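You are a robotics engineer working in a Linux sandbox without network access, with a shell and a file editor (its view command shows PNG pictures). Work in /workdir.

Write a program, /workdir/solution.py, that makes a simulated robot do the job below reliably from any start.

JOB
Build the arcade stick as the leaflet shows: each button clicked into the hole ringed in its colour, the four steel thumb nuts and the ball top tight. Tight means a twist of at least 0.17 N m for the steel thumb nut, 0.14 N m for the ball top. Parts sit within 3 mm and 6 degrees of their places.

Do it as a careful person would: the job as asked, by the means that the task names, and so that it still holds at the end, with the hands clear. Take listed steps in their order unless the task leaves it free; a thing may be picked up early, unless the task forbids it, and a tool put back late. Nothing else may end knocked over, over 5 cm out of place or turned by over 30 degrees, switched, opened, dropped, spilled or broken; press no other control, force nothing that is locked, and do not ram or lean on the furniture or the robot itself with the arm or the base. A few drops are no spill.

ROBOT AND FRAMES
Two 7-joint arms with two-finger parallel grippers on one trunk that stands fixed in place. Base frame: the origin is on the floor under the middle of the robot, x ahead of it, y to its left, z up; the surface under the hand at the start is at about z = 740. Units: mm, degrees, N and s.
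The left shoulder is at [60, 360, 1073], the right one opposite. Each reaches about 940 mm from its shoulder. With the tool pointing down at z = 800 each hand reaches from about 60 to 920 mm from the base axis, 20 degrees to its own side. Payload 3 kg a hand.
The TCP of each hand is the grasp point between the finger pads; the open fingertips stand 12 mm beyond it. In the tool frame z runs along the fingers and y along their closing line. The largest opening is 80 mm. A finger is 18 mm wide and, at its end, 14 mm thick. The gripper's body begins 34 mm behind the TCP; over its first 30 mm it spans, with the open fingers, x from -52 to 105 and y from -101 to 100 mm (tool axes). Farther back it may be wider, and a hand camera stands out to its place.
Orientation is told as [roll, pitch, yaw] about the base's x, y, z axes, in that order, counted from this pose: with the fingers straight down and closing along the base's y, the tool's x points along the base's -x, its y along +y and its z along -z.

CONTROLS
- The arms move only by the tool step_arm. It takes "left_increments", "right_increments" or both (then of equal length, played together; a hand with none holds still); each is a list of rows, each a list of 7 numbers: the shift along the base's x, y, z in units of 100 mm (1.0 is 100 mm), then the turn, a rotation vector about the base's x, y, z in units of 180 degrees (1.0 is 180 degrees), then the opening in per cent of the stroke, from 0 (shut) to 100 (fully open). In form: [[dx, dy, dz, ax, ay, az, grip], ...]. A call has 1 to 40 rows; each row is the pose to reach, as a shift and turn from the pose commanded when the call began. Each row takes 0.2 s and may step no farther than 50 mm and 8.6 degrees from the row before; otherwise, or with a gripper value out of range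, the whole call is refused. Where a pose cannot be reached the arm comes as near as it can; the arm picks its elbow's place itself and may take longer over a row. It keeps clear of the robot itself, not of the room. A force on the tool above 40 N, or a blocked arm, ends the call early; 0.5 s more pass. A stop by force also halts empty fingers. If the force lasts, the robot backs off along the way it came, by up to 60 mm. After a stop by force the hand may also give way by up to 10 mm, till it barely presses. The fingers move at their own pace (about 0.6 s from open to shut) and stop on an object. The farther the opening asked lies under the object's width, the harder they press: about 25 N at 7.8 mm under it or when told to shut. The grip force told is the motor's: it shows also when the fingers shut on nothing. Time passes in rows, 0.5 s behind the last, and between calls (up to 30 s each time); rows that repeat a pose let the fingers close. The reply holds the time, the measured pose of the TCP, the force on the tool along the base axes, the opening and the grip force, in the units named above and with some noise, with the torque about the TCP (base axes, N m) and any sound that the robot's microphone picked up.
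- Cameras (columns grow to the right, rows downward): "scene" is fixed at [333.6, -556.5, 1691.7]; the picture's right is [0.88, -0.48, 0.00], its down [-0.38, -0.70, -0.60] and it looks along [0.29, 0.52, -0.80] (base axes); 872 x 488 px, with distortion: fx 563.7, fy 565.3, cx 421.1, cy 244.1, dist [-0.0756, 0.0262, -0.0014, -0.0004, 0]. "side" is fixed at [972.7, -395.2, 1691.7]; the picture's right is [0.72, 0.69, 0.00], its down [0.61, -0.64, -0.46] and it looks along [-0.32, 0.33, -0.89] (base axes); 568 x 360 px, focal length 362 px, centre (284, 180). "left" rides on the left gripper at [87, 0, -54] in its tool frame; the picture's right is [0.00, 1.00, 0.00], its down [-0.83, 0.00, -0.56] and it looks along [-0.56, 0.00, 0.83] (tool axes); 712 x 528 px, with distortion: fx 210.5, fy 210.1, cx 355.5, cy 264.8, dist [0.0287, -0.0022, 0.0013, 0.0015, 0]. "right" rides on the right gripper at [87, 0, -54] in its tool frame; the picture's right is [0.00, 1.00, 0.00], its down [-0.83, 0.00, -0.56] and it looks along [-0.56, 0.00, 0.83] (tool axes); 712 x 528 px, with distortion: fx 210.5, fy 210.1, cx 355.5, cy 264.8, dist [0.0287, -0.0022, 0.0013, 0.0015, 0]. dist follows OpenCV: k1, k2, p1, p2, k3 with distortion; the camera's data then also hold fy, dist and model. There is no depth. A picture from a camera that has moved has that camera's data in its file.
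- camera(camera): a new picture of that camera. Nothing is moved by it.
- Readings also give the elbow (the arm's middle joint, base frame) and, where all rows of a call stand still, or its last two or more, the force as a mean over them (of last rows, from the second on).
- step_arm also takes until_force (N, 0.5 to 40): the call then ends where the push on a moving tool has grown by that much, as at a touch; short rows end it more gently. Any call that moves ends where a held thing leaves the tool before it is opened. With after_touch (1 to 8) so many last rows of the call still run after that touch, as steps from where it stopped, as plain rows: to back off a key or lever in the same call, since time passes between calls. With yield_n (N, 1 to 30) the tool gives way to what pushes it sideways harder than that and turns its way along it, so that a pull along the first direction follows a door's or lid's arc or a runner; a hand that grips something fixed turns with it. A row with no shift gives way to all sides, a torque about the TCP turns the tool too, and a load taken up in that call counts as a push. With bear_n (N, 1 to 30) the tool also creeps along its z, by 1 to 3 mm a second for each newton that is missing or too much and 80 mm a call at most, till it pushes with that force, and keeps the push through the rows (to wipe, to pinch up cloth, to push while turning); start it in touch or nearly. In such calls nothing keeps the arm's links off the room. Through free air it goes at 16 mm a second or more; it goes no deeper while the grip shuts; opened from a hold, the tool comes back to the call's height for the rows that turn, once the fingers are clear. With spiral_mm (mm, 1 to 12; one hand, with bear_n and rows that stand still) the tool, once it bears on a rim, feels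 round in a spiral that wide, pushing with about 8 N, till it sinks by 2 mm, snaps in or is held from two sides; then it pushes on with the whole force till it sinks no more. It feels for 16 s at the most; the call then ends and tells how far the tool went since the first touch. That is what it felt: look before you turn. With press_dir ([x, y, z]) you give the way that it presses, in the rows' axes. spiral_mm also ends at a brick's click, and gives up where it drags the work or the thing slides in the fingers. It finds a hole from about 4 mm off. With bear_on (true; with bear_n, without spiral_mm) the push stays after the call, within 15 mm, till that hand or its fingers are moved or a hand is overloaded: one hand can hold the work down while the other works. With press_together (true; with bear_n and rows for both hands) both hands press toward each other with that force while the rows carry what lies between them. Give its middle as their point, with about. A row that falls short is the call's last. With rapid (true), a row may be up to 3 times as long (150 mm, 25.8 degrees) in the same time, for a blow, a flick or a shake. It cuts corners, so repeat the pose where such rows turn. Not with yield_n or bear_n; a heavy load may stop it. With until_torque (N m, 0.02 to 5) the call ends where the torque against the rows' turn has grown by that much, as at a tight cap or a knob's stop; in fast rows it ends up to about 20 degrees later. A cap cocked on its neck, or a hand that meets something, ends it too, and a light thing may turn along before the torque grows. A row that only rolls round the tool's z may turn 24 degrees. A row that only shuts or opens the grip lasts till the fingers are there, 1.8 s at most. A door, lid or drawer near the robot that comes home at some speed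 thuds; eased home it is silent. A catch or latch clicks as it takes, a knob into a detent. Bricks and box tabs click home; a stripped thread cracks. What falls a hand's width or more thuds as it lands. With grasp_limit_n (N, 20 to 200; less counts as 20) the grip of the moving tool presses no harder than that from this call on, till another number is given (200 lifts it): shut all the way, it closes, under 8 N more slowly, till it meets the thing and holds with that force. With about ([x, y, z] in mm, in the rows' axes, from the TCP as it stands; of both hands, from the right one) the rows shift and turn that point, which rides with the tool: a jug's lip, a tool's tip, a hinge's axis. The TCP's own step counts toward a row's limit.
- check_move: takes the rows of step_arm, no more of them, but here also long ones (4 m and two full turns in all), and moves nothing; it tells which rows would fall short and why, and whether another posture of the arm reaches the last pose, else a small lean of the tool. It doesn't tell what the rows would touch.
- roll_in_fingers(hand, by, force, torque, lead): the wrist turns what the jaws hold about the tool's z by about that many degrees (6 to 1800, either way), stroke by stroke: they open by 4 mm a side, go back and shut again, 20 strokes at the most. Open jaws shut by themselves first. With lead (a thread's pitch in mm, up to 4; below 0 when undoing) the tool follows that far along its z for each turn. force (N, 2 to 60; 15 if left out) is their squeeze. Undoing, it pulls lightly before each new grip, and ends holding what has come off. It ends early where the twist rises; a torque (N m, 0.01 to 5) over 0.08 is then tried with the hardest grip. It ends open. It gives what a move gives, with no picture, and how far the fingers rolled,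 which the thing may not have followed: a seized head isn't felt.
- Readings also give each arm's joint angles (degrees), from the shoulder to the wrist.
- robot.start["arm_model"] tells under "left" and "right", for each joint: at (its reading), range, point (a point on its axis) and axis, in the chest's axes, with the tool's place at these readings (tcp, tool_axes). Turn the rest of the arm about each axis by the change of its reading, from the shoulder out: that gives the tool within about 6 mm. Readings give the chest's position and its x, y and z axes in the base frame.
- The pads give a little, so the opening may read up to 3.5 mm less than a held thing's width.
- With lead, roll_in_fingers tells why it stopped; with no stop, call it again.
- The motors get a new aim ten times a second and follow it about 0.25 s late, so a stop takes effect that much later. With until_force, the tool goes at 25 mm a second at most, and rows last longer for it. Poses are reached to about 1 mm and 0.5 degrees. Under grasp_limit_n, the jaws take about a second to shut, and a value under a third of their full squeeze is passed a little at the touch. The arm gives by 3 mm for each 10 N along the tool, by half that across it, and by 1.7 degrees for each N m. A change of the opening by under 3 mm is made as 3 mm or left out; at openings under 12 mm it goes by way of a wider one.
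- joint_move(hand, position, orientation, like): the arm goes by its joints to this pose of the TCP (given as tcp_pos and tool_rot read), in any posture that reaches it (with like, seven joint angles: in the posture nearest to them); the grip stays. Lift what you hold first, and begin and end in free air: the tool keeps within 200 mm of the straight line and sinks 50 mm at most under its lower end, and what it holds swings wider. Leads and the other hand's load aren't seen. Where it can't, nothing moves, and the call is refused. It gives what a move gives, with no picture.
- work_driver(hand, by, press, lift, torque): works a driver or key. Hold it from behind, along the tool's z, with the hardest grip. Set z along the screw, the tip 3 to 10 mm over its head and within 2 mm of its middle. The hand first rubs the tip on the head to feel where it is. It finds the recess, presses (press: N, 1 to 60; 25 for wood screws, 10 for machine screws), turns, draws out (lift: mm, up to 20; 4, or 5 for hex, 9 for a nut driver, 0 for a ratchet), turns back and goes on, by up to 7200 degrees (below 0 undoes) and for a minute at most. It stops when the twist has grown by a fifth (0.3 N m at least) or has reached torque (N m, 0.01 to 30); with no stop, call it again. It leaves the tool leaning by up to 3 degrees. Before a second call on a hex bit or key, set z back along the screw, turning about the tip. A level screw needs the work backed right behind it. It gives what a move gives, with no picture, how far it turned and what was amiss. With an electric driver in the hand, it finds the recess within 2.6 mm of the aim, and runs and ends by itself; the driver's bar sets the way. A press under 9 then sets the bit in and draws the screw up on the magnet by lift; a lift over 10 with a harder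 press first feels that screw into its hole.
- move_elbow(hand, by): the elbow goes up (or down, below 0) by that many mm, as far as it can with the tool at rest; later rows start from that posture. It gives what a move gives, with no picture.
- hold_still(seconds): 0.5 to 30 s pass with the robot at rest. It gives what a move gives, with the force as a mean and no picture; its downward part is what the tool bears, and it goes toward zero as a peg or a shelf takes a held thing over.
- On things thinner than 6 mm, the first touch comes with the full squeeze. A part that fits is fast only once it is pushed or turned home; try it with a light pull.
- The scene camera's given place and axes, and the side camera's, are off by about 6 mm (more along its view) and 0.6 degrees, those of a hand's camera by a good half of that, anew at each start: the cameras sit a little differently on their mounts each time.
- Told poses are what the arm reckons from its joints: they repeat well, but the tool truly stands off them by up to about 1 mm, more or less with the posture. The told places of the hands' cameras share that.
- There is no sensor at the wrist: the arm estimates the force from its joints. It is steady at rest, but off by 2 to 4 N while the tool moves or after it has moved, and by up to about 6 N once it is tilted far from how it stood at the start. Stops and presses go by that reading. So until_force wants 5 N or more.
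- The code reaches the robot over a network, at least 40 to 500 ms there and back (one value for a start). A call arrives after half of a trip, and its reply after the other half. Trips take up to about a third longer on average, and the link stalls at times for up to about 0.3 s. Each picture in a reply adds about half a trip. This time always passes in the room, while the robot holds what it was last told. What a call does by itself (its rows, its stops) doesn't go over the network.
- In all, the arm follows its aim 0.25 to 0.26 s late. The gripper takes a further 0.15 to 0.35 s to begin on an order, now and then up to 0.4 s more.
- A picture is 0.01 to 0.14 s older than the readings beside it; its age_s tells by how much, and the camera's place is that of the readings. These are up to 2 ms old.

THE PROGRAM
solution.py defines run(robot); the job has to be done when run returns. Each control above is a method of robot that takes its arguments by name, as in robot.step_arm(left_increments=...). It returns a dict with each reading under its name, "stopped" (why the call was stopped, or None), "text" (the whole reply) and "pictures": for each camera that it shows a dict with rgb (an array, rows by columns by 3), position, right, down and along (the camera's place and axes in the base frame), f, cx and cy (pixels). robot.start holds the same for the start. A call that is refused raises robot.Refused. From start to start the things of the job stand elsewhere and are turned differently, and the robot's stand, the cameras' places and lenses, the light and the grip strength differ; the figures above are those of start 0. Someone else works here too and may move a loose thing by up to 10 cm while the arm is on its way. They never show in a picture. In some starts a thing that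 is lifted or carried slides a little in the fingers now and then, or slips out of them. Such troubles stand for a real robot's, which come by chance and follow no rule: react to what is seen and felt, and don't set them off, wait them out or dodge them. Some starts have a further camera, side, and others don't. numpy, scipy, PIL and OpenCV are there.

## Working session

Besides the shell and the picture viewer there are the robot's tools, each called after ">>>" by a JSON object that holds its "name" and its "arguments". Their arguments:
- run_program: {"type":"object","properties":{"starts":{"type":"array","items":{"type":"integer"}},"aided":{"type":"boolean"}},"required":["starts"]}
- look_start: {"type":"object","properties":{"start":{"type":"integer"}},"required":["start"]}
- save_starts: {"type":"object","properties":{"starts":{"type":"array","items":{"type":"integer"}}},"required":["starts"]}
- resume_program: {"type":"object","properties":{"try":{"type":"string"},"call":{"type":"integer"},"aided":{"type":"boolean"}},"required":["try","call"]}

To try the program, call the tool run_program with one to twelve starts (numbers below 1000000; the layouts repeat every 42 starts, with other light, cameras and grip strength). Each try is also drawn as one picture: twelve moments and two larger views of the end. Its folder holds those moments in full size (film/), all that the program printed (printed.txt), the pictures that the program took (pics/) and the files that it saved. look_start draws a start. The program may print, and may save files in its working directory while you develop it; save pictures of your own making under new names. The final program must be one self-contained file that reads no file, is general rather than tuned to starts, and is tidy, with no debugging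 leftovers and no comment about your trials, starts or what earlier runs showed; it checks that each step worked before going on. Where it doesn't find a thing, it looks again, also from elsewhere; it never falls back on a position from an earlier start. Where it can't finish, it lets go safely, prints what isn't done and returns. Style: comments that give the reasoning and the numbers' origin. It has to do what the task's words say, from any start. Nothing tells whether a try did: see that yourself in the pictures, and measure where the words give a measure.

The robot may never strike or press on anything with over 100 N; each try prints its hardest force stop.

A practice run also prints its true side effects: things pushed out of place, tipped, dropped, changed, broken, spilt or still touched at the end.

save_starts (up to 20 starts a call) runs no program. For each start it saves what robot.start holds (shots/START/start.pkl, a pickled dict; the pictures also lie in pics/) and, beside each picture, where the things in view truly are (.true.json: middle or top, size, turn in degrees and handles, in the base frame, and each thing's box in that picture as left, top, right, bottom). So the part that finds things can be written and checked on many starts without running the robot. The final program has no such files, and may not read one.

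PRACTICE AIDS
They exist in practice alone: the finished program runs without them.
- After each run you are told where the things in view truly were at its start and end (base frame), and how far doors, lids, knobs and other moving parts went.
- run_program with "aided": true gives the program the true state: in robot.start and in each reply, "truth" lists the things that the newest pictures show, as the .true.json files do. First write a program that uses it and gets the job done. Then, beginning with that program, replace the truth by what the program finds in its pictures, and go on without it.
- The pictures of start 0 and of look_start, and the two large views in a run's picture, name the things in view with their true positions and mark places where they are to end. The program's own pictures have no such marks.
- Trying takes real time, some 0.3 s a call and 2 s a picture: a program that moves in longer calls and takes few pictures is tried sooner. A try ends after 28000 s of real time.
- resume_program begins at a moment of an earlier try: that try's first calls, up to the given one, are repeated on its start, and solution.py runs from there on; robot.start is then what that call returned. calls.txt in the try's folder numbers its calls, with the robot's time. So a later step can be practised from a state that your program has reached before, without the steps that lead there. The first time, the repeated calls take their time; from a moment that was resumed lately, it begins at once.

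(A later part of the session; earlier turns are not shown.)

```bash
cd /workdir/dev; cat src/a_geometry.py src/b_models.py
```

```text
"""Builds the arcade stick in the leaflet's order, with the two hand cameras as its eyes.

Every part is a small solid model that is fitted to the edges in the pictures. A grasp is
chosen by reach and by clearance from all known things; the held part and its place are then
measured in one picture, and the part is set in by touch. Units: mm, degrees, N, N m.
"""
import copy
import dataclasses
import functools
import itertools
import math

import cv2
import numpy as np
from scipy.optimize import linear_sum_assignment
from scipy.spatial.transform import Rotation

TABLE_Z = 740.0
UP = np.array([0.0, 0.0, 1.0])


# ---------------------------------------------------------------- poses (4 x 4 matrices)

def shift(x, y, z):
    pose = np.eye(4)
    pose[:3, 3] = x, y, z
    return pose


def turn(x, y, z):
    """The pose that turns by this rotation vector."""
    pose = np.eye(4)
    pose[:3, :3] = cv2.Rodrigues(np.radians([float(x), float(y), float(z)]))[0]
    return pose


def upright(x, y, z, yaw=0.0):
    return shift(x, y, z) @ turn(0, 0, yaw)


def inverse(pose):
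    return np.linalg.inv(pose)


def carry(pose, points):
    return np.asarray(points, float) @ pose[:3, :3].T + pose[:3, 3]


def yaw_of(pose):
    return math.degrees(math.atan2(pose[1, 0] - pose[0, 1], pose[0, 0] + pose[1, 1]))


def tilt_of(pose):
    return math.degrees(math.acos(np.clip(pose[2, 2], -1, 1)))


def rotvec_of(pose):
    return Rotation.from_matrix(pose[:3, :3]).as_rotvec(degrees=True)


def wrap(angle, period=360.0):
    return (angle + period / 2) % period - period / 2


def gap(a, b):
    """The level distance between two poses."""
    return float(np.linalg.norm(a[:2, 3] - b[:2, 3]))


def unit(vectors):
    return vectors / np.maximum(np.linalg.norm(vectors, axis=-1, keepdims=True), 1e-9)


# ---------------------------------------------------------------- solid models
# A curve is a pair of arrays: points on it, and its directions there.

def circle(x, y, z, radius):
    angles = np.linspace(0, 2 * np.pi, int(np.clip(2.6 * radius, 12, 36)), endpoint=False)
    cos, sin = np.cos(angles), np.sin(angles)
    return (np.stack([x + radius * cos, y + radius * sin, z + 0 * cos], 1),
            np.stack([-sin, cos, 0 * cos], 1))


def line(start, end):
    start, end = np.array(start, float), np.array(end, float)
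    count = int(np.clip(1.2 * math.sqrt(np.linalg.norm(end - start)), 1, 20))
    share = np.linspace(0.05, 0.95, 2 * count + 1)[1::2, None]
    return start + share * (end - start), np.tile(unit(end - start), (count, 1))


def join(curves):
    return tuple(np.concatenate(arrays) for arrays in zip(*curves))


def rectangle(x0, x1, y0, y1, z):
    corners = [(x0, y0, z), (x1, y0, z), (x1, y1, z), (x0, y1, z)]
    return join(line(corners[k - 1], corners[k]) for k in range(4))


def span(low, high, step):
    return np.linspace(low, high, int(math.ceil((high - low) / step)) + 1)


def grid(*axes):
    return np.stack(np.meshgrid(*axes, indexing="ij"), -1).reshape(-1, len(axes))


def slab(start, way, low, high):
    """The stretch of the rays start + t * way that lies between low and high."""
    way = np.where(np.abs(way) < 1e-9, 1e-9, way)
    first, second = (low - start) / way, (high - start) / way
    return np.minimum(first, second), np.maximum(first, second)


class Box:
    def __init__(self, x0, x1, y0, y1, z0, z1):
        self.low = np.array([min(x0, x1), min(y0, y1), min(z0, z1)], float)
        self.high = np.array([max(x0, x1), max(y0, y1), max(z0, z1)], float)
        self.corners = grid(*zip(self.low, self.high))

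    def edges(self, eye):
        return join(line(a, b) for a, b in itertools.combinations(self.corners, 2)
                    if np.count_nonzero(a != b) == 1)

    def hides(self, points, eye, grow):
        enter, leave = slab(points, eye - points, self.low - grow, self.high + grow)
        return np.maximum(enter.max(1), 0) < np.minimum(leave.min(1), 1)

    def filling(self, step):
        return grid(*(span(low, high, step) for low, high in zip(self.low, self.high)))

    def distance(self, points):
        beyond = np.maximum(self.low - points, points - self.high)
        return np.linalg.norm(np.maximum(beyond, 0), axis=1) + np.minimum(beyond.max(1), 0)


class Cylinder:
    """An upright cylinder; its radius may be smaller by taper at the bottom."""

    def __init__(self, radius, z0, z1, x=0.0, y=0.0, taper=0.0):
        self.radius, self.foot, self.z0, self.z1 = radius, radius - taper, z0, z1
        self.axis = np.array([x, y], float)

    def edges(self, eye):
        curves = [circle(*self.axis, self.z0, self.foot), circle(*self.axis, self.z1, self.radius)]
        way = eye[:2] - self.axis
        if np.linalg.norm(way) > 1.2 * self.radius:
            aside = math.acos(self.radius / np.linalg.norm(way))
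            for angle in math.atan2(way[1], way[0]) + np.array([-aside, aside]):
                out = np.array([math.cos(angle), math.sin(angle)])
                curves.append(line((*self.axis + self.foot * out, self.z0), (*self.axis + self.radius * out, self.z1)))
        return join(curves)

    def hides(self, points, eye, grow):
        way, off = eye - points, points[:, :2] - self.axis
        enter, leave = slab(points[:, 2], way[:, 2], self.z0 - grow, self.z1 + grow)
        enter, leave = np.maximum(enter, 0), np.minimum(leave, 1)
        nearest = -(off * way[:, :2]).sum(1) / np.maximum((way[:, :2] ** 2).sum(1), 1e-9)
        miss = np.linalg.norm(off + np.clip(nearest, enter, leave)[:, None] * way[:, :2], axis=1)
        return (enter < leave) & (miss < self.foot + grow)

    def filling(self, step):
        rings = [circle(*self.axis, z, radius)[0] for z in span(self.z0, self.z1, step)
                 for radius in span(0, self.radius, step)[1:]]
        return np.concatenate(rings)


class Sphere:
    def __init__(self, radius, z):
        self.radius, self.middle = radius, np.array([0.0, 0.0, z])

    def edges(self, eye):
        way = eye - self.middle
        along, share = unit(way), self.radius / np.linalg.norm(way)
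        across = unit(np.cross(along, [1.0, 0.0, 0.0] if abs(along[0]) < 0.7 else [0.0, 1.0, 0.0]))
        axes = np.array([across, np.cross(along, across), along])
        points, ways = circle(0, 0, self.radius * share, self.radius * math.sqrt(1 - share ** 2))
        return self.middle + points @ axes, ways @ axes

    def hides(self, points, eye, grow):
        way, off = eye - points, points - self.middle
        nearest = np.clip(-(off * way).sum(1) / (way ** 2).sum(1), 0, 1)
        return np.linalg.norm(off + nearest[:, None] * way, axis=1) < self.radius + grow

    def filling(self, step):
        heights = span(-self.radius, self.radius, step)
        return np.concatenate([circle(0, 0, self.middle[2] + z, math.sqrt(self.radius ** 2 - z ** 2))[0]
                               for z in heights])


class Shape:
    """Solids, which hide things and are kept clear of, and the curves that pictures show of them:
    the marks, and the edges of those solids that are drawn (all, unless told otherwise)."""

    def __init__(self, solids, marks=(), drawn=None):
        self.solids, self.marks = list(solids), list(marks)
        self.drawn = self.solids if drawn is None else drawn

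    def hides(self, points, eye, grow):
        hidden = np.zeros(len(points), bool)
        for solid in self.solids:
            hidden |= solid.hides(points, eye, grow)
        return hidden

    def outline(self, eye):
        """The curves that an eye at this point of the shape's own frame sees."""
        curves = self.marks + [solid.edges(eye) for solid in self.drawn]
        points, ways = join(curves)
        seen = ~self.hides(points, eye, -0.15)
        return points[seen], ways[seen]

    def cloud(self):
        """Points all through the solids, close enough that no finger fits between them."""
        return np.concatenate([solid.filling(4.0) for solid in self.solids])


# ---------------------------------------------------------------- the parts
# Sizes measured on the kit. Each frame has its origin under the part's middle, z up.

STUDS = [(x, y) for x in (-112, 112) for y in (-67, 67)]
LEVER_HOLE = (-76, -4)
BIG_HOLES = [(-18, 8), (-18, -30), (20, 20), (20, -18), (58, 20), (58, -18), (96, 14), (96, -24)]
SMALL_HOLES = [(-8, 58), (26, 58)]
RIM_Z = 46.0          # top of the case's walls, on which the panel lies
PANEL_TOP = 4.0
STUD_TOP = 58.5
SHAFT_TOP = 81.0      # tip of the lever's thread over its own foot


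def case_shape():
    walls = [Box(-125, 125, side * 77, side * 80, 0, RIM_Z) for side in (-1, 1)]
    walls += [Box(side * 122, side * 125, -80, 80, 0, RIM_Z) for side in (-1, 1)]
    posts = [Box(x / 112 * 102, x / 112 * 122, y / 67 * 57, y / 67 * 77, 0, RIM_Z) for x, y in STUDS]
    studs = [Cylinder(3, RIM_Z, STUD_TOP, x, y) for x, y in STUDS]
    marks = [rectangle(-125, 125, -80, 80, RIM_Z), rectangle(4, 86, -24, 14, 6.4)]     # rim, grey plate
    marks += [circle(x, -5, 14.3, 5) for x in (12, 78)]           # the board's standoffs
    return Shape(walls + posts + studs + [Box(-122, 122, -77, 77, 0, 6)], marks, drawn=studs)


def panel_shape():
    marks = [circle(x, y, PANEL_TOP, 18) for x, y in BIG_HOLES]     # the coloured rings
    marks += [circle(x, y, PANEL_TOP, 11.8) for x, y in SMALL_HOLES + [LEVER_HOLE]]
    marks += [circle(x, y, PANEL_TOP, 3.5) for x, y in STUDS]
    marks.append(rectangle(-142, 142, -80, 80, PANEL_TOP))
    return Shape([Box(-142, 142, -80, 80, 0, PANEL_TOP)], marks, drawn=[])


def button_shape(body, flange, plunger):
    """Body, flange and plunger, with their rounded rims where pictures show them; the top is at 30."""
    return Shape([Cylinder(body, 0.9, 22.6, taper=1.5), Cylinder(flange, 22.6, 24), Cylinder(plunger, 24, 29)])


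def tray_shape():
    """The wooden tray; its rails and pegs are taken as four ridges, so either end may be which."""
    ridges = [Box(side * x0, side * x1, -12, 12, 6, top) for side in (-1, 1) for x0, x1, top in ((19, 27, 15), (58, 69, 15))]
    return Shape([Box(-95, 95, -35, 35, 0, 6)] + ridges, [rectangle(-95, 95, -35, 35, 6)], drawn=[])


def board_shape():
    """The circuit board with its USB socket and its long connector."""
    solids = [Box(-40, 40, -18, 18, 0, 1.7), Box(10, 22, 1, 17, 1.7, 11.7), Box(-22, 22, -16, -9, 1.7, 10.7)]
    marks = [rectangle(-40, 40, -18, 18, 1.7), circle(-33, 0, 1.7, 1.9), circle(33, 0, 1.7, 2.9)]
    return Shape(solids, marks, drawn=[])


def lever_shape():
    solids = [Box(-28, 28, -28, 28, 0, 25.5), Cylinder(10.5, 25.5, 33), Cylinder(4.5, 33, 73), Cylinder(3, 73, SHAFT_TOP)]
    return Shape(solids, [rectangle(-28, 28, -28, 28, 25.5)], drawn=solids[2:])


TABLE, RED, YELLOW, BLUE, DARK, PALE, WOOD, UNSEEN = range(8)       # kinds of colour in a picture


@dataclasses.dataclass(eq=False)
class Kind:
    name: str
    count: int
    shape: Shape
    colours: tuple      # what its pixels look like; the first is the commonest
    size: tuple         # length and width seen from above; no width for a round thing
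    levels: tuple       # heights over its foot that its body fills
    feet: tuple = (0,)  # heights over the table at which it may be found


def button_kind(name, colour):
    return Kind(name + " button", 2, button_shape(14.6, 16.5, 12.2), (colour,), (31, 0), (10, 23))


CASE = Kind("case", 1, case_shape(), (DARK, PALE), (250, 160), (4, 44))
PANEL = Kind("panel", 1, panel_shape(), (PALE, DARK), (284, 160), (4,), feet=(26,))
TRAY = Kind("tray", 1, tray_shape(), (WOOD, DARK, BLUE), (190, 70), (6,))
BOARD = Kind("board", 1, board_shape(), (BLUE, PALE, DARK), (80, 36), (2,), feet=(2, 9, 16))
LEVER = Kind("lever", 1, lever_shape(), (PALE, DARK), (56, 56), (10, 25))
NUT = Kind("thumb nut", 4, Shape([Cylinder(8, 0, 3.5), Cylinder(11, 3.5, 12.7)], [circle(0, 0, 12.7, 2.8)]),
           (PALE, DARK), (22, 0), (7, 12))
SLEEVE = Kind("sleeve", 1, Shape([Cylinder(6.6, 0, 34.8)], [circle(0, 0, 34.8, 4.7)]), (DARK,), (13.5, 0), (10, 30),
              feet=(0, 6))
WASHER = Kind("washer", 1, Shape([Cylinder(19, 0, 2)], [circle(0, 0, 2, 7.3)]), (DARK,), (38, 0), (2,), feet=(16, 6, 0))
BALL = Kind("ball top", 1, Shape([Sphere(16.85, 16)]), (RED,), (34, 0), (16,))
SMALL_BUTTON = Kind("black button", 2, button_shape(11.6, 13.5, 9.4), (DARK,), (25, 0), (10, 23))
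BUTTONS = {colour: button_kind(name, colour)
           for name, colour in (("red", RED), ("yellow", YELLOW), ("blue", BLUE), ("white", PALE))}
LEAFLET = Kind("leaflet", 1, Shape([Box(-150, 150, -210, 210, -2, 0)], [rectangle(-150, 150, -210, 210, 0)], drawn=[]),
               (PALE,), (310, 420), (0,))
PANEL_REST = Kind("panel's rest", 1, Shape([Box(-142, 142, -80, 80, -4, 0)]), (DARK,), (0, 0), (0,))
KINDS = [CASE, PANEL, TRAY, BOARD, LEVER, *BUTTONS.values(), SMALL_BUTTON, BALL, NUT, SLEEVE, WASHER]


@dataclasses.dataclass(eq=False)
class Part:
    kind: Kind
    pose: np.ndarray
    score: float = 1.0

    @property
    def shape(self):
        return self.kind.shape


# ---------------------------------------------------------------- the gripper, in the tool's frame

TIP = 12.0      # the fingertips stand this far beyond the TCP


def finger_boxes(opening):
    """Each finger is 14 thick at its pad and flares to 26 on its way up to the body."""
    half = opening / 2
    return [Box(-9, 9, side * (half + inner), side * (half + outer), z0, z1) for side in (-1, 1)
            for inner, outer, z0, z1 in ((0, 14.3, -5.2, TIP), (6, 19, -11, -5.2), (10, 23, -17, -11), (12, 26.3, -36, -17))]


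def finger_shape(opening):
    """What hides things from the hand's camera, which sees a pad end 9.6 beyond the TCP."""
    boxes = finger_boxes(opening)
    for box in boxes:
        box.high[2] = min(box.high[2], 9.6)
    return Shape(boxes + [Box(-60, 33, -102, 102, -120, -37)])


def pad_shape(view):
    """The dark pads' clearest edges: toward the finger, at the tip and at the far upper corner."""
    edges = [((8.4, 1.5, 9.6), (8.4, 8, 9.6)), ((8.4, 9.4, -4), (8.4, 9.4, 8.5)),
             ((-7.5, 8, -5.8), (7.5, 8, -5.8)), ((-8.4, 1.5, -5.8), (-8.4, 7.5, -5.8))]
    ends = np.array(edges) + [0, view.opening / 2, 0]
    return Shape([], [line(*pair * [1, side, 1]) for pair in ends for side in (-1, 1)])
```

```bash
cd /workdir/dev; cat src/c_vision.py src/d_find.py
```

```text
# ---------------------------------------------------------------- pictures

def camera_pose(picture):
    pose = shift(*picture["position"])
    pose[:3, :3] = Rotation.from_matrix(np.array([picture[k] for k in ("right", "down", "along")]).T).as_matrix()
    return pose


def tints(image):
    """Logarithms of red over green, of blue over green, and of green: shade changes only the last."""
    logs = np.log(image + 4)
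    return logs[..., 0] - logs[..., 1], logs[..., 2] - logs[..., 1], logs[..., 1]


class View:
    """One picture of a hand's camera, with the tool's pose and opening at that moment."""

    def __init__(self, picture, tool, mount, opening, table_tint=None):
        self.rgb, self.tool, self.opening = np.ascontiguousarray(picture["rgb"]), tool, opening
        self.focus = np.array([picture["f"], picture.get("fy", picture["f"])], float)
        self.centre = np.array([picture["cx"], picture["cy"]]) - 0.5    # told from the pixel's corner
        self.lens = np.array(picture.get("dist", np.zeros(5)), float)
        self.image = cv2.GaussianBlur(self.rgb.astype(np.float32), (0, 0), 0.6)
        self.fingers = finger_shape(opening)
        self.mount_at(mount)
        self.table_tint = self.commonest_tint() if table_tint is None else table_tint

    def mount_at(self, mount):
        self.camera = self.tool @ mount
        self.eye = self.camera[:3, 3]

    def from_tool(self):
        """The same picture with the tool's frame for a world, to fit what rides in the hand."""
        other = copy.copy(self)
        other.tool = np.eye(4)
        other.mount_at(inverse(self.tool) @ self.camera)
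        return other

    def project(self, points):
        local = (points - self.eye) @ self.camera[:3, :3]
        depth = np.maximum(local[..., 2], 1e-3)
        x, y = local[..., 0] / depth, local[..., 1] / depth
        k1, k2, p1, p2 = self.lens[:4]
        square = np.minimum(x * x + y * y, 9)       # beyond the picture the lens's model folds back
        radial = 1 + k1 * square + k2 * square ** 2
        return self.centre + self.focus * np.stack([x * radial + 2 * p1 * x * y + p2 * (square + 2 * x * x),
                                                    y * radial + 2 * p2 * x * y + p1 * (square + 2 * y * y)], -1)

    def rays(self, pixels):
        matrix = np.array([[self.focus[0], 0, self.centre[0]], [0, self.focus[1], self.centre[1]], [0, 0, 1]])
        flat = cv2.undistortPoints(np.asarray(pixels, float).reshape(-1, 1, 2), matrix, self.lens)[:, 0]
        return unit(np.hstack([flat, np.ones((len(flat), 1))])) @ self.camera[:3, :3].T

    def commonest_tint(self):
        """The tint that most of the table top straight under the camera has."""
        points = grid(np.arange(0, 200, 5.0), np.arange(-150, 150, 5.0), [TABLE_Z]) + [*self.eye[:2], 0]
        red, blue, _ = tints(self.sample(self.project(points[self.sees(points)])))
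        samples = np.stack([red, blue], 1)
        alike = np.abs(samples[:, None] - samples).max(2) < 0.02
        return np.median(samples[alike[alike.sum(1).argmax()]], axis=0)

    def colours(self):
        """Each pixel's kind of colour, judged against the table, which cancels light and cast."""
        red, blue, green = tints(cv2.GaussianBlur(self.image, (0, 0), 0.6))
        red, blue = red - self.table_tint[0], blue - self.table_tint[1]
        height, width = red.shape
        pixels = grid(np.arange(1.5, height, 4), np.arange(1.5, width, 4))[:, ::-1]
        covered = ~self.sees(self.eye + 1000 * self.rays(pixels), grow=1.5)
        covered = cv2.resize(covered.reshape(len(np.arange(1.5, height, 4)), -1).astype(np.uint8), (width, height))
        plain = (np.abs(red) < 0.03) & (np.abs(blue) < 0.03) & (covered == 0)
        light = green - np.percentile(green[plain] if plain.sum() > 2000 else green, 65)
        black = (light < -1.3) | ((light < -0.55) & (blue > 0.04))      # shadows keep the table's tint
        return np.select([covered > 0, red > 0.45, blue < -0.6, blue - red > 0.65, black,
                          blue > 0.04, (red > 0.08) & (blue < -0.1)],
                         [UNSEEN, RED, YELLOW, BLUE, DARK, PALE, WOOD], TABLE).astype(np.uint8)

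    def colours_at(self, points):
        height, width = self.colours.shape
        pixels = np.clip(self.project(points) + 0.5, 0, [width - 1, height - 1]).astype(int)
        return self.colours[pixels[..., 1], pixels[..., 0]]         # the picture's border is UNSEEN

    def inside(self, pixels, border):
        height, width = self.rgb.shape[:2]
        return ((pixels[..., 0] > border) & (pixels[..., 0] < width - 1 - border)
                & (pixels[..., 1] > border) & (pixels[..., 1] < height - 1 - border))

    def sees(self, points, others=(), grow=1.0):
        """Which points lie in the picture, hidden neither by the gripper nor by the other parts."""
        seen = self.inside(self.project(points), 6)
        for shape, pose in [(self.fingers, self.tool)] + [(part.shape, part.pose) for part in others]:
            back = inverse(pose)
            seen &= ~shape.hides(carry(back, points), carry(back, self.eye), grow if shape is self.fingers else -0.3)
        return seen

    def sample(self, pixels, image=None):
        image = self.image if image is None else image
        flat = pixels.reshape(len(pixels), -1, 2).astype(np.float32)
        values = cv2.remap(image, flat, None, cv2.INTER_LINEAR, borderMode=cv2.BORDER_REPLICATE)
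        return values.reshape(pixels.shape[:-1] + image.shape[2:])

    def normals(self, points, ways):
        """The pixels of a curve, and the directions across it in the picture."""
        pixels = self.project(points)
        along = unit(self.project(points + 0.05 * ways) - pixels)
        return pixels, np.stack([along[:, 1], -along[:, 0]], 1)

    def edge_offsets(self, pixels, normals, reach):
        """How far across the curve the clearest edge lies (pixels), and its contrast."""
        steps = np.arange(-reach - 0.75, reach + 0.76, 0.25)
        across = pixels[:, None] + steps[None, :, None] * normals[:, None]
        along = 0.8 * np.stack([-normals[:, 1], normals[:, 0]], 1)[:, None]
        profile = (self.sample(across - along) + self.sample(across) + self.sample(across + along)) / 3
        contrast, steps = np.linalg.norm(profile[:, 4:] - profile[:, :-4], axis=2), steps[2:-2]
        before, middle, after = contrast[:, :-2], contrast[:, 1:-1], contrast[:, 2:]
        # Of two edges the nearer one wins, unless the farther is much the clearer.
        merit = np.where((middle >= before) & (middle > after), middle, 0) / (1 + (steps[1:-1] / reach) ** 2)
        pick = np.arange(len(pixels)), merit.argmax(1)
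        bend = np.minimum(before[pick] - 2 * middle[pick] + after[pick], -1e-6)
        offsets = steps[1:-1][pick[1]] + 0.125 * (before[pick] - after[pick]) / bend
        return offsets, np.where(merit[pick] > 0, middle[pick], 0)


def visible_outline(shape, pose, view, others=(), grow=1.0):
    points, ways = shape.outline(carry(inverse(pose), view.eye))
    points, ways = carry(pose, points), ways @ pose[:3, :3].T
    seen = view.sees(points, others, grow)
    return points[seen], ways[seen]


def slide(shape, pose, views, reach, others=()):
    """Tries level shifts of a model up to reach (mm) and takes the one with most edges under it."""
    shifts = grid(span(-reach, reach, 1.2), span(-reach, reach, 1.2), [0.0])
    merit = -1e-3 * np.linalg.norm(shifts, axis=1)
    for view in views:
        points, ways = visible_outline(shape, pose, view, others)
        if len(points):
            normals, pixels = view.normals(points, ways)[1], view.project(points + shifts[:, None])
            contrast = np.linalg.norm(view.sample(pixels + 0.7 * normals) - view.sample(pixels - 0.7 * normals), axis=2)
            merit += (contrast / (contrast + 20)).sum(1)
    return shift(*shifts[merit.argmax()]) @ pose


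EDGE_CONTRAST = 5.0     # grey levels a pixel; the grain stays under half of it


def fit(shape, pose, views, spread, reach=4.0, others=(), grow=1.0):
    """Moves a model onto the edges in the views; gives its pose and the share of edges found.

    spread: how far it may be off in x, y, z and about x, y, z (base axes). reach: in pixels.
    """
    spread = np.maximum(np.array(spread, float), 1e-4) * [1, 1, 1, *[math.pi / 180] * 3]
    moved, found = np.zeros(6), 0.0
    for width in np.geomspace(reach, 1.5, 6):
        slopes, offsets, weights = [], [], []
        for view in views:
            model = shape(view) if callable(shape) else shape
            points, ways = visible_outline(model, pose, view, others, grow)
            if len(points) == 0:
                continue
            pixels, normals = view.normals(points, ways)
            offset, contrast = view.edge_offsets(pixels, normals, width)
            per_mm = np.stack([((view.project(points + 0.1 * axis) - pixels) * normals).sum(1) / 0.1
                               for axis in np.eye(3)], 1)
            slopes.append(np.hstack([per_mm, np.cross(points - pose[:3, 3], per_mm)]))
            offsets.append(offset)
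            weights.append(np.where(contrast > EDGE_CONTRAST, contrast / (contrast + 15), 0))
        if not slopes:
            return pose, 0.0
        slopes, offsets, weights = map(np.concatenate, (slopes, offsets, weights))
        step, scale = np.zeros(6), max(0.35, width / 4)
        for _ in range(8):      # least squares, with Cauchy's weights against wrong edges
            trust = weights / (1 + ((offsets - slopes @ step) / scale) ** 2) / (2 * scale) ** 2
            step = np.linalg.solve(slopes.T @ (trust[:, None] * slopes) + np.diag(spread ** -2),
                                   slopes.T @ (trust * offsets) - moved / spread ** 2)
        moved += step
        pose = shift(*pose[:3, 3] + step[:3]) @ turn(*np.degrees(step[3:])) @ shift(*-pose[:3, 3]) @ pose
        found = float(np.mean((weights > 0) & (np.abs(offsets - slopes @ step) < 0.8)))
    return pose, found


# ---------------------------------------------------------------- finding things

CELL = 2.0
MAP_X, MAP_Y = np.arange(200, 1080, CELL), np.arange(-660, 660, CELL)


class Plan:
    """What the views show of level slices over the table, cell by cell."""

    def __init__(self, views):
        self.views, self.slices = views, {}

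    def slice(self, height):
        """The colour that each view sees at each cell; beyond 62 degrees from plumb it sees too poorly."""
        if height not in self.slices:
            layers = np.full((len(self.views), len(MAP_X), len(MAP_Y)), UNSEEN, np.uint8)
            cells = grid(MAP_X, MAP_Y, [TABLE_Z + height])
            for layer, view in zip(layers, self.views):
                near = np.linalg.norm(cells[:, :2] - view.eye[:2], axis=1) < 1.9 * (view.eye[2] - TABLE_Z - height)
                layer.ravel()[near] = view.colours_at(cells[near])
            self.slices[height] = layers
        return self.slices[height]

    def share(self, colours, heights):
        """Per cell, the share of sightings with one of these colours; a body fills all its heights."""
        shares = []
        for height in heights:
            layers = self.slice(height)
            shares.append(np.isin(layers, colours).sum(0) / np.maximum((layers != UNSEEN).sum(0), 1))
        return np.min(shares, axis=0).astype(np.float32)


def spots(share, ground, length, width, count):
    """The places and yaws at which a rectangle (with no width: a disc) is filled in the map
    share, and has the map ground around it."""
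    rim = float(np.clip(0.25 * length, 6, 14))
    half = int((math.hypot(length, width or 0) / 2 + 1.5 * rim) / CELL)
    x, y = np.meshgrid(*[np.arange(-half, half + 1) * CELL] * 2, indexing="ij")
    best, best_yaw = np.full(share.shape, -1, np.float32), np.zeros(share.shape, np.float32)
    for yaw in np.arange(0, 180, min(15.0, 900 / length)) if width else [0.0]:
        cos, sin = math.cos(math.radians(yaw)), math.sin(math.radians(yaw))
        beyond = (np.maximum(np.abs(x * cos + y * sin) - length / 2, np.abs(y * cos - x * sin) - width / 2)
                  if width else np.hypot(x, y) - length / 2)
        inner, outer = beyond < 0, (beyond > CELL) & (beyond < rim)
        match = cv2.filter2D(share, -1, inner / inner.sum()) * (0.1 + cv2.filter2D(ground, -1, outer / outer.sum()))
        best_yaw[match > best] = yaw
        best = np.maximum(best, match)
    found = []
    while len(found) < count and best.max() > 0.15:
        i, j = np.unravel_index(best.argmax(), best.shape)
        found.append((MAP_X[i], MAP_Y[j], float(best_yaw[i, j])))
        cv2.circle(best, (int(j), int(i)), int(0.6 * max(width or length, 22) / CELL), -1.0, -1)
    return found


def body_points(part):
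    """Points whose hull is the part's coloured body."""
    length, width = part.kind.size
    if width:
        return carry(part.pose, grid([-length / 2, 0, length / 2], [-width / 2, 0, width / 2], part.kind.levels))
    return carry(part.pose, part.shape.cloud)


def best_views(views, part, others=()):
    """Up to three views that see the most of a part from nearest by."""
    points = body_points(part)
    points, ranked = points[::1 + len(points) // 40], []
    for view in views:
        seen = view.sees(points, others).mean()
        if seen > 0.4:
            ranked.append(((np.linalg.norm(view.eye - part.pose[:3, 3]) + gap(view.camera, part.pose)) / seen, view))
    ranked.sort(key=lambda pair: pair[0])
    return [view for cost, view in ranked[:3] if cost < 2 * ranked[0][0]]


def colour_match(part, view):
    """How well the part's colour fills its outline in a view and ends there, from 0 to 1."""
    pixels = np.clip(view.project(body_points(part)), -2000, 2000)
    outside = np.ones(view.colours.shape, np.uint8)
    cv2.fillConvexPoly(outside, cv2.convexHull(np.round(16 * pixels).astype(np.int32)), 0, shift=4)
    body = view.colours[(cv2.dilate(outside, np.ones((3, 3))) == 0) & (view.colours != UNSEEN)]
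    away = cv2.distanceTransform(outside, cv2.DIST_L2, 3)
    around = view.colours[(away > 2) & (away < 5) & (view.colours != UNSEEN)]
    if len(body) < 12 or len(around) < 12:
        return 0.0
    main = part.kind.colours[0]
    filled = min(np.isin(body, part.kind.colours).mean(), 2.5 * np.mean(body == main))
    return float(filled * (1 - 0.6 * np.mean(around == main)))


def board_way_round(pose, views):
    """The board or its half turn, whichever has the white connector where the views show it."""
    def merit(candidate):
        connector = carry(candidate, grid(span(-20, 8, 4), [-12.5], [10.7]))
        bare = carry(candidate, grid(span(-20, 4, 4), [12.5], [1.7]))
        return sum(np.isin(view.colours_at(connector), (PALE, TABLE)).mean()
                   + np.isin(view.colours_at(bare), (BLUE, DARK)).mean() for view in views)
    return max((pose, pose @ turn(0, 0, 180)), key=merit)


def examine(kind, pose, views, reach=6.0, others=()):
    """Fits a kind of part near a pose, and scores how much it looks like one."""
    views = best_views(views, Part(kind, pose), others)
    if not views:
        return Part(kind, pose, 0.0)
    tilts = kind in (BOARD, WASHER) and len(views) > 1      # these two may lie askew on the tray
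    spread = (reach, reach, 8, 15, 15) if tilts else (reach, reach, 0.5, 0.1, 0.1)
    spread += (8 if kind.size[1] else 0,)
    pose = slide(kind.shape, pose, views, reach, others)
    if kind.size[1] or tilts:
        pose, _ = fit(kind.shape, pose, views, spread, 8, others)
    if kind is BOARD:
        pose = board_way_round(pose, views)
    part = Part(kind, fit(kind.shape, pose, views, spread, 3, others)[0])
    # The arm's own errors keep the views from agreeing to a pixel, so each is scored with some slack.
    edges = [fit(kind.shape, part.pose, [view], (0.7, 0.7, 0.7, 0.3, 0.3, 0.3), 2, others)[1] for view in views]
    colours = [colour_match(part, view) for view in views]
    part.score = float(np.median(edges) * np.median(colours))
    return part


def guesses(kind, plan, extra):
    """Poses at which the plan has the colours and size of this kind of part."""
    for foot in kind.feet:
        levels = [foot + level for level in kind.levels]
        nearby = cv2.blur(plan.share(kind.colours[:1], levels[-1:]), (int(kind.size[0] / 8),) * 2)
        share = np.minimum(plan.share(kind.colours, levels), 3 * nearby)
        ground = np.max([plan.share((TABLE, WOOD)[:1 if kind is TRAY else 2], [level]) for level in levels], axis=0)
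        for x, y, yaw in spots(share, ground, *kind.size, kind.count + extra):
            pose = upright(x, y, TABLE_Z + foot, yaw)
            if kind is BOARD:
                yield from (pose @ turn(0, slope, 0) for slope in (0, -18, 18))
            else:
                yield pose
                if kind in (CASE, PANEL):
                    yield pose @ turn(0, 0, 180)


def overlaps(part, other):
    """Whether two findings claim the same place. Only the tray carries things; the board may cover the washer."""
    if TRAY in (part.kind, other.kind) or {part.kind, other.kind} == {BOARD, WASHER}:
        return False
    for inner, outer in ((part, other), (other, part)):
        x, y, _ = np.abs(carry(inverse(outer.pose), inner.pose[:3, 3]))
        length, width = outer.kind.size
        if (x < length / 2 and y < width / 2) if width else math.hypot(x, y) < length / 2 + 3:
            return True
    return False


GOOD_SCORE = 0.4


def find_parts(views, kinds, known=()):
    """The best findings of these kinds, no more than the kit has, clear of the known parts."""
    plan, parts = Plan(views), list(known)
    for group in ([CASE], [PANEL], KINDS[2:]):      # the two big ones first: they hide others
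        screens = [part for part in parts if part.kind in (CASE, PANEL)]
        findings = [examine(kind, pose, views, 4 + kind.size[0] / 25, screens)
                    for kind in group if kind in kinds for pose in guesses(kind, plan, 1 if kind.size[1] else 4)
                    if not any(overlaps(Part(kind, pose), other) for other in parts)]
        for part in sorted(findings, key=lambda part: -part.score):
            room = sum(other.kind is part.kind for other in parts) < part.kind.count
            if room and part.score > GOOD_SCORE and not any(overlaps(part, other) for other in parts):
                parts.append(part)
    return parts[len(known):]


def find_leaflet(plan, case):
    """The leaflet faces the robot behind the case and leans back by 25 degrees. Its foot is the
    line with table before it and paper behind it."""
    foot = np.roll(plan.share((TABLE,), [0]), 2, axis=0) * np.roll(plan.share((PALE,), [0]), -2, axis=0)
    foot = cv2.blur(foot, (int(LEAFLET.size[1] / CELL), 3))
    foot[:, np.abs(MAP_Y - case.pose[1, 3]) > 150] = foot[MAP_X < case.pose[0, 3] + 100] = 0
    i, j = np.unravel_index(foot.argmax(), foot.shape)
    if foot[i, j] < 0.25:
        return None
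    pose = shift(MAP_X[i], MAP_Y[j], TABLE_Z) @ turn(0, -65, 0) @ shift(150, 0, 0)
    views = [view for view in plan.views if view.eye[0] > MAP_X[i] - 350]
    return Part(LEAFLET, fit(LEAFLET.shape, slide(LEAFLET.shape, pose, views, 15), views, (3, 3, 0, 0, 0, 0.1))[0])


def calibrate(views, case_pose):
    """The true place of a hand's camera in the tool's frame; its told place is several mm off.

    The finger pads give its place. The case gives its turn, since the case lies level and
    has to turn up at one spot from wherever it is seen.
    """
    mount = inverse(views[0].tool) @ views[0].camera
    for reach, swing in ((10, 1), (3, 0), (3, 0)):
        pads, _ = fit(pad_shape, np.eye(4), [view.from_tool() for view in views], (6, 6, 6, 0, 0, swing), reach, grow=-9)
        mount, tilts, places, levers = inverse(pads) @ mount, [], [], []
        for view in views:
            view.mount_at(mount)
            if gap(view.camera, case_pose) < 260:
                pose = slide(CASE.shape, case_pose, [view], 8)
                pose, found = fit(CASE.shape, pose, [view], (5, 5, 5, 1, 1, 3), 6)
                if found > 0.8:
                    tilts.append(np.degrees(np.cross(pose[:3, 2], UP)) @ view.tool[:3, :3])
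                    places.append(pose[:2, 3])
                    levers.append(np.cross(UP, pose[:3, 3] - view.tool[:3, 3])[:2])
        if tilts:
            places, levers = places - np.mean(places, axis=0), levers - np.mean(levers, axis=0)
            swing = np.sum(places * levers) / (np.sum(levers ** 2) + 90 ** 2)     # weighed against the pads' word
            mount = turn(*np.mean(tilts, axis=0) + [0, 0, math.degrees(swing)]) @ mount
    for view in views:
        view.mount_at(mount)
    return mount
```

```bash
cd /workdir/dev; cat src/e_arm.py src/f_plan.py
```

```text
# ---------------------------------------------------------------- the arms

class Trouble(Exception):
    """Something did not work out; the text says what was seen or felt."""


DOWN = np.diag([-1.0, 1.0, -1.0, 1.0])      # the tool's axes when it points down with yaw 0
REACH = 708.0       # from the shoulder to the wrist, 8 mm short of a stretched arm
YAW_PLAY = 152.0    # the last joint turns 164 degrees either way from its middle


def tool_pose(aim):
    """An aim is x, y, z, the lean about the base's x and y, and a yaw that counts whole turns."""
    return shift(*aim[:3]) @ turn(aim[3], aim[4], 0) @ turn(0, 0, aim[5]) @ DOWN


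def raised(pose, height):
    return shift(0, 0, height) @ pose


def at_height(pose, z):
    return raised(pose, z - pose[2, 3])


class Arm:
    def __init__(self, robot, name):
        self.robot, self.name, self.reply = robot, name, robot.start
        self.side = 1 if name == "left" else -1
        self.shoulder = np.array(robot.start["chest position"]) + [60, 360 * self.side, 0]
        self.aim, self.opening = self.aim_for(self.told()), float(self.read("grip_width"))
        self.mount = self.told_mount = inverse(self.told()) @ camera_pose(robot.start["pictures"][name])
        self.table_tint = None
        self.held = None        # the part in the fingers, with its pose in the tool's frame

    def read(self, key):
        return np.array(self.reply[f"{self.name}_{key}"], float)

    def told(self):
        pose = shift(*self.read("tcp_pos"))
        pose[:3, :3] = Rotation.from_euler("xyz", self.read("tool_rot"), degrees=True).as_matrix()
        return pose @ DOWN

    @property
    def pose(self):
        return tool_pose(self.aim)

    def easy_yaw(self, pose):
        """The yaw at which the last joint stands in the middle of its range."""
        x, y, _ = pose[:3, 3] - self.shoulder
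        return math.degrees(math.atan2(y, x)) - 45 * self.side

    def aim_for(self, pose):
        level, easy = pose @ DOWN, self.easy_yaw(pose)
        lean = unit(np.array([-level[1, 2], level[0, 2]])) * tilt_of(level)
        return np.array([*pose[:3, 3], *lean, easy + wrap(yaw_of(level) - easy)])

    def twist(self, pose):
        return abs(wrap(yaw_of(pose @ DOWN) - self.easy_yaw(pose)))

    def stretch(self, pose):
        """How far the wrist is from the shoulder: it lies 207 behind the TCP and 88 off the tool's axis."""
        wrist = pose[:3, 3] - 207 * pose[:3, 2] - self.shoulder
        along = wrist @ pose[:3, 2]
        return math.hypot(along, math.sqrt(wrist @ wrist - along ** 2) - 88)

    def reaches(self, pose):
        """Whether the arm gets there, and stays clear of where the other one is parked."""
        return self.stretch(pose) < REACH and self.twist(pose) < YAW_PLAY and pose[1, 3] * self.side > -250

    def drawn_in(self, pose, reach):
        """The pose, moved back along x until the arm stretches no farther than this."""
        while self.stretch(pose) > reach and pose[0, 3] > 300:
            pose = shift(-4, 0, 0) @ pose
        return pose

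    def play(self, rows, **guards):
        """Plays (aim, opening) rows. Gives why they were cut short, or None."""
        for first in range(0, len(rows), 40):
            batch, back = rows[first:first + 40], inverse(self.pose)
            steps = [[*(aim[:3] - self.aim[:3]) / 100, *rotvec_of(tool_pose(aim) @ back) / 180, opening / 0.8]
                     for aim, opening in batch]
            self.reply = self.robot.step_arm(**{self.name + "_increments": np.array(steps).tolist()}, **guards)
            self.aim, self.opening = batch[-1]
            error = inverse(self.pose) @ self.told()
            short = np.linalg.norm(error[:3, 3]) > 6 or np.linalg.norm(rotvec_of(error)) > 4
            if self.reply["stopped"] or short:
                self.aim = self.aim_for(self.told())
                return self.reply["stopped"] or "the arm fell short"
        return None

    def rows_to(self, poses, pace):
        """Rows of at most pace mm and 8.4 degrees."""
        rows, start = [], self.aim
        for end in map(self.aim_for, poses):
            way = end - start
            count = math.ceil(max(np.linalg.norm(way[:3]) / pace, (np.linalg.norm(way[3:5]) + abs(way[5])) / 8.4))
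            rows += [start + way * (k + 1) / count for k in range(count)]
            start = end
        return rows or [start]

    def move(self, *poses, opening=None, pace=40.0, rest=0):
        """Goes through free air by these poses, and stands still for rest rows."""
        aims = self.rows_to(poses, pace)
        why = self.play([(aim, self.opening if opening is None else opening) for aim in aims + aims[-1:] * rest])
        if why:
            raise Trouble(f"the {self.name} arm was stopped on its way: {why}")

    def settle(self, pose):
        """Goes to a pose and makes up for the last tenths of a millimetre, which friction leaves."""
        self.move(pose, pace=10, rest=1)
        if gap(self.told(), pose) > 0.25:
            self.aim[:2] = self.told()[:2, 3]
            self.move(pose, rest=1)

    def touch(self, pose, force=6.0, pace=1.0):
        """Goes toward a pose till it meets something. Gives how much of the way is left."""
        self.play([(aim, self.opening) for aim in self.rows_to([pose], pace)], until_force=force)
        return float((pose[:3, 3] - self.told()[:3, 3]) @ pose[:3, 2])

    def grip(self, opening):
        """Moves the fingers alone, and gives the opening that they come to."""
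        self.play([(self.aim, opening)] * 4)
        return float(self.read("grip_width"))

    def look(self):
        picture = self.robot.camera(camera=self.name)["pictures"][self.name]
        tool = camera_pose(picture) @ inverse(self.told_mount)
        view = View(picture, tool, self.mount, float(self.read("grip_width")), self.table_tint)
        self.table_tint = view.table_tint
        return view


# ---------------------------------------------------------------- choosing grasps

ANY_YAW = tuple(range(0, 360, 15))


@dataclasses.dataclass
class Grip:
    """A way to hold a part."""
    place: tuple            # the TCP in the part's frame
    width: float            # what the shut fingers read
    opening: float          # the opening to go down with, and to let go
    yaws: tuple = ANY_YAW
    mounts: bool = True     # fit for setting the part in; the others only take it to a better spot
    leans: tuple = tuple(range(-35, 36, 5))     # about the closing line, for reach or room

    def hold(self, yaw, lean):
        """The tool in the part's frame; leaning, it rises so that the fingers' corners come no lower."""
        angle = math.radians(abs(lean))
        rise = 9 * math.sin(angle) - TIP * (1 - math.cos(angle))
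        return raised(upright(*self.place, yaw), rise) @ turn(0, lean, 0) @ DOWN


def button_grips(plunger, flange):
    """Held by its plunger, a button is pushed home by the fingertips on its flange."""
    return [Grip((0, 0, 37), plunger, plunger + 7, leans=(0,)), Grip((0, 0, 26), flange, flange + 11, mounts=False)]


GRIPS = {
    BOARD: [Grip((0, 0, 12.6), 34.9, 46, (0, 180)),
            Grip((16, 9, 15), 11.2, 22, (90, 270), mounts=False)],      # by the USB socket
    LEVER: [Grip((0, 0, 62), 8.8, 26)],
    PANEL: [Grip((1, -5, 8.5), 20.2, 32, (55.6, 235.6), leans=(0,))],   # the web between two holes at its middle
    NUT: [Grip((0, 0, 13.2), 21.3, 32)],
    SMALL_BUTTON: button_grips(18, 25.6),
    **{kind: button_grips(23.2, 31.6) for kind in BUTTONS.values()},
    SLEEVE: [Grip((0, 0, 32), 12.8, 24)],
    WASHER: [Grip((0, 0, 9), 36.4, 48), Grip((0, 0, 12.6), 36.4, 48)],
    BALL: [Grip((0, 0, 19.7), 31.9, 44)],
}

# The gripper's body, the narrow block that carries the camera, and the wrist.
HAND = [Box(-30, 30, -102, 102, -100, -35), Box(-53, 106, -25, 25, -100, -35), Box(-80, 80, -80, 80, -300, -100)]
LEAST_ROOM = 2.0        # twice the usual error of a found part


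def skyline(parts):
    """The highest point of these parts over every 2 mm cell: all that a hand from above can meet."""
    points = np.concatenate([carry(part.pose, part.shape.cloud) for part in parts])
    points = points[np.argsort(-points[:, 2])]
    return points[np.unique(np.round(points[:, :2] / 2) @ [1, 10000], return_index=True)[1]]


def room(tool, opening, obstacles):
    """The least gap between the gripper and the table or obstacles, up to 25 mm.

    The fingertips may come right down to what lies under them. The body is given 3 mm extra,
    since the things that it passes over are known less well.
    """
    fingers = finger_boxes(opening)
    if min(carry(tool, box.corners)[:, 2].min() for box in fingers) < TABLE_Z - 0.5:
        return 0.0
    local = carry(inverse(tool), obstacles)
    local = local[(local[:, 2] < TIP + 0.3) & (np.abs(local[:, :2]).max(1) < 131)]
    near = local[(np.abs(local[:, 0]) < 34) & (np.abs(local[:, 1]) < opening / 2 + 52)]
    gaps = [box.distance(near).min(initial=25) for box in fingers]
    gaps += [box.distance(local).min(initial=28) - 3 for box in HAND]
    return min(gaps + [carry(tool, box.corners)[:, 2].min() - TABLE_Z - 3 for box in HAND])


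@dataclasses.dataclass
class Grasp:
    cost: float
    arm: Arm
    part: Part
    grip: Grip
    hold: np.ndarray        # the tool in the part's frame
    target: np.ndarray      # where the part is to go


class Planner:
    """Rates tool poses by reach and room. shunned: poses at which a grasp has failed."""

    def __init__(self, arms, obstacles, shunned):
        self.arms, self.obstacles, self.shunned, self.known = arms, skyline(obstacles), shunned, {}

    def cost(self, arm, tool, opening):
        key = arm.name, opening, (np.round(tool, 2) + 0.0).tobytes()
            space = room(tool, opening, self.obstacles) if arm.reaches(tool) else 0
            self.known[key] = math.inf if space < LEAST_ROOM else (
                10 / space + max(0, arm.stretch(tool) - 660) / 30 + 0.3 * (arm.twist(tool) / YAW_PLAY) ** 4)

    def grasps(self, part, targets, mounting):
        """All ways in which one arm takes the part and has it at one of the targets."""
        for grip, arm in itertools.product(GRIPS[part.kind], self.arms):
            if mounting and not grip.mounts:
                continue
            for yaw, lean in itertools.product(grip.yaws, (0,) if mounting else grip.leans):
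                hold = grip.hold(yaw, lean)
                tool = part.pose @ hold
                cost = self.cost(arm, tool, grip.opening) + abs(lean) / 10
                cost += 3 * sum(gap(tool, bad) < 20 and abs(tool[:3, 1] @ bad[:3, 1]) > 0.9 for bad in self.shunned)
                if cost < math.inf:
                    more, index = min((self.cost(arm, target @ hold, grip.opening), k) for k, target in enumerate(targets))
                    if more < math.inf:
                        yield Grasp(cost + more, arm, part, grip, hold, targets[index])
```

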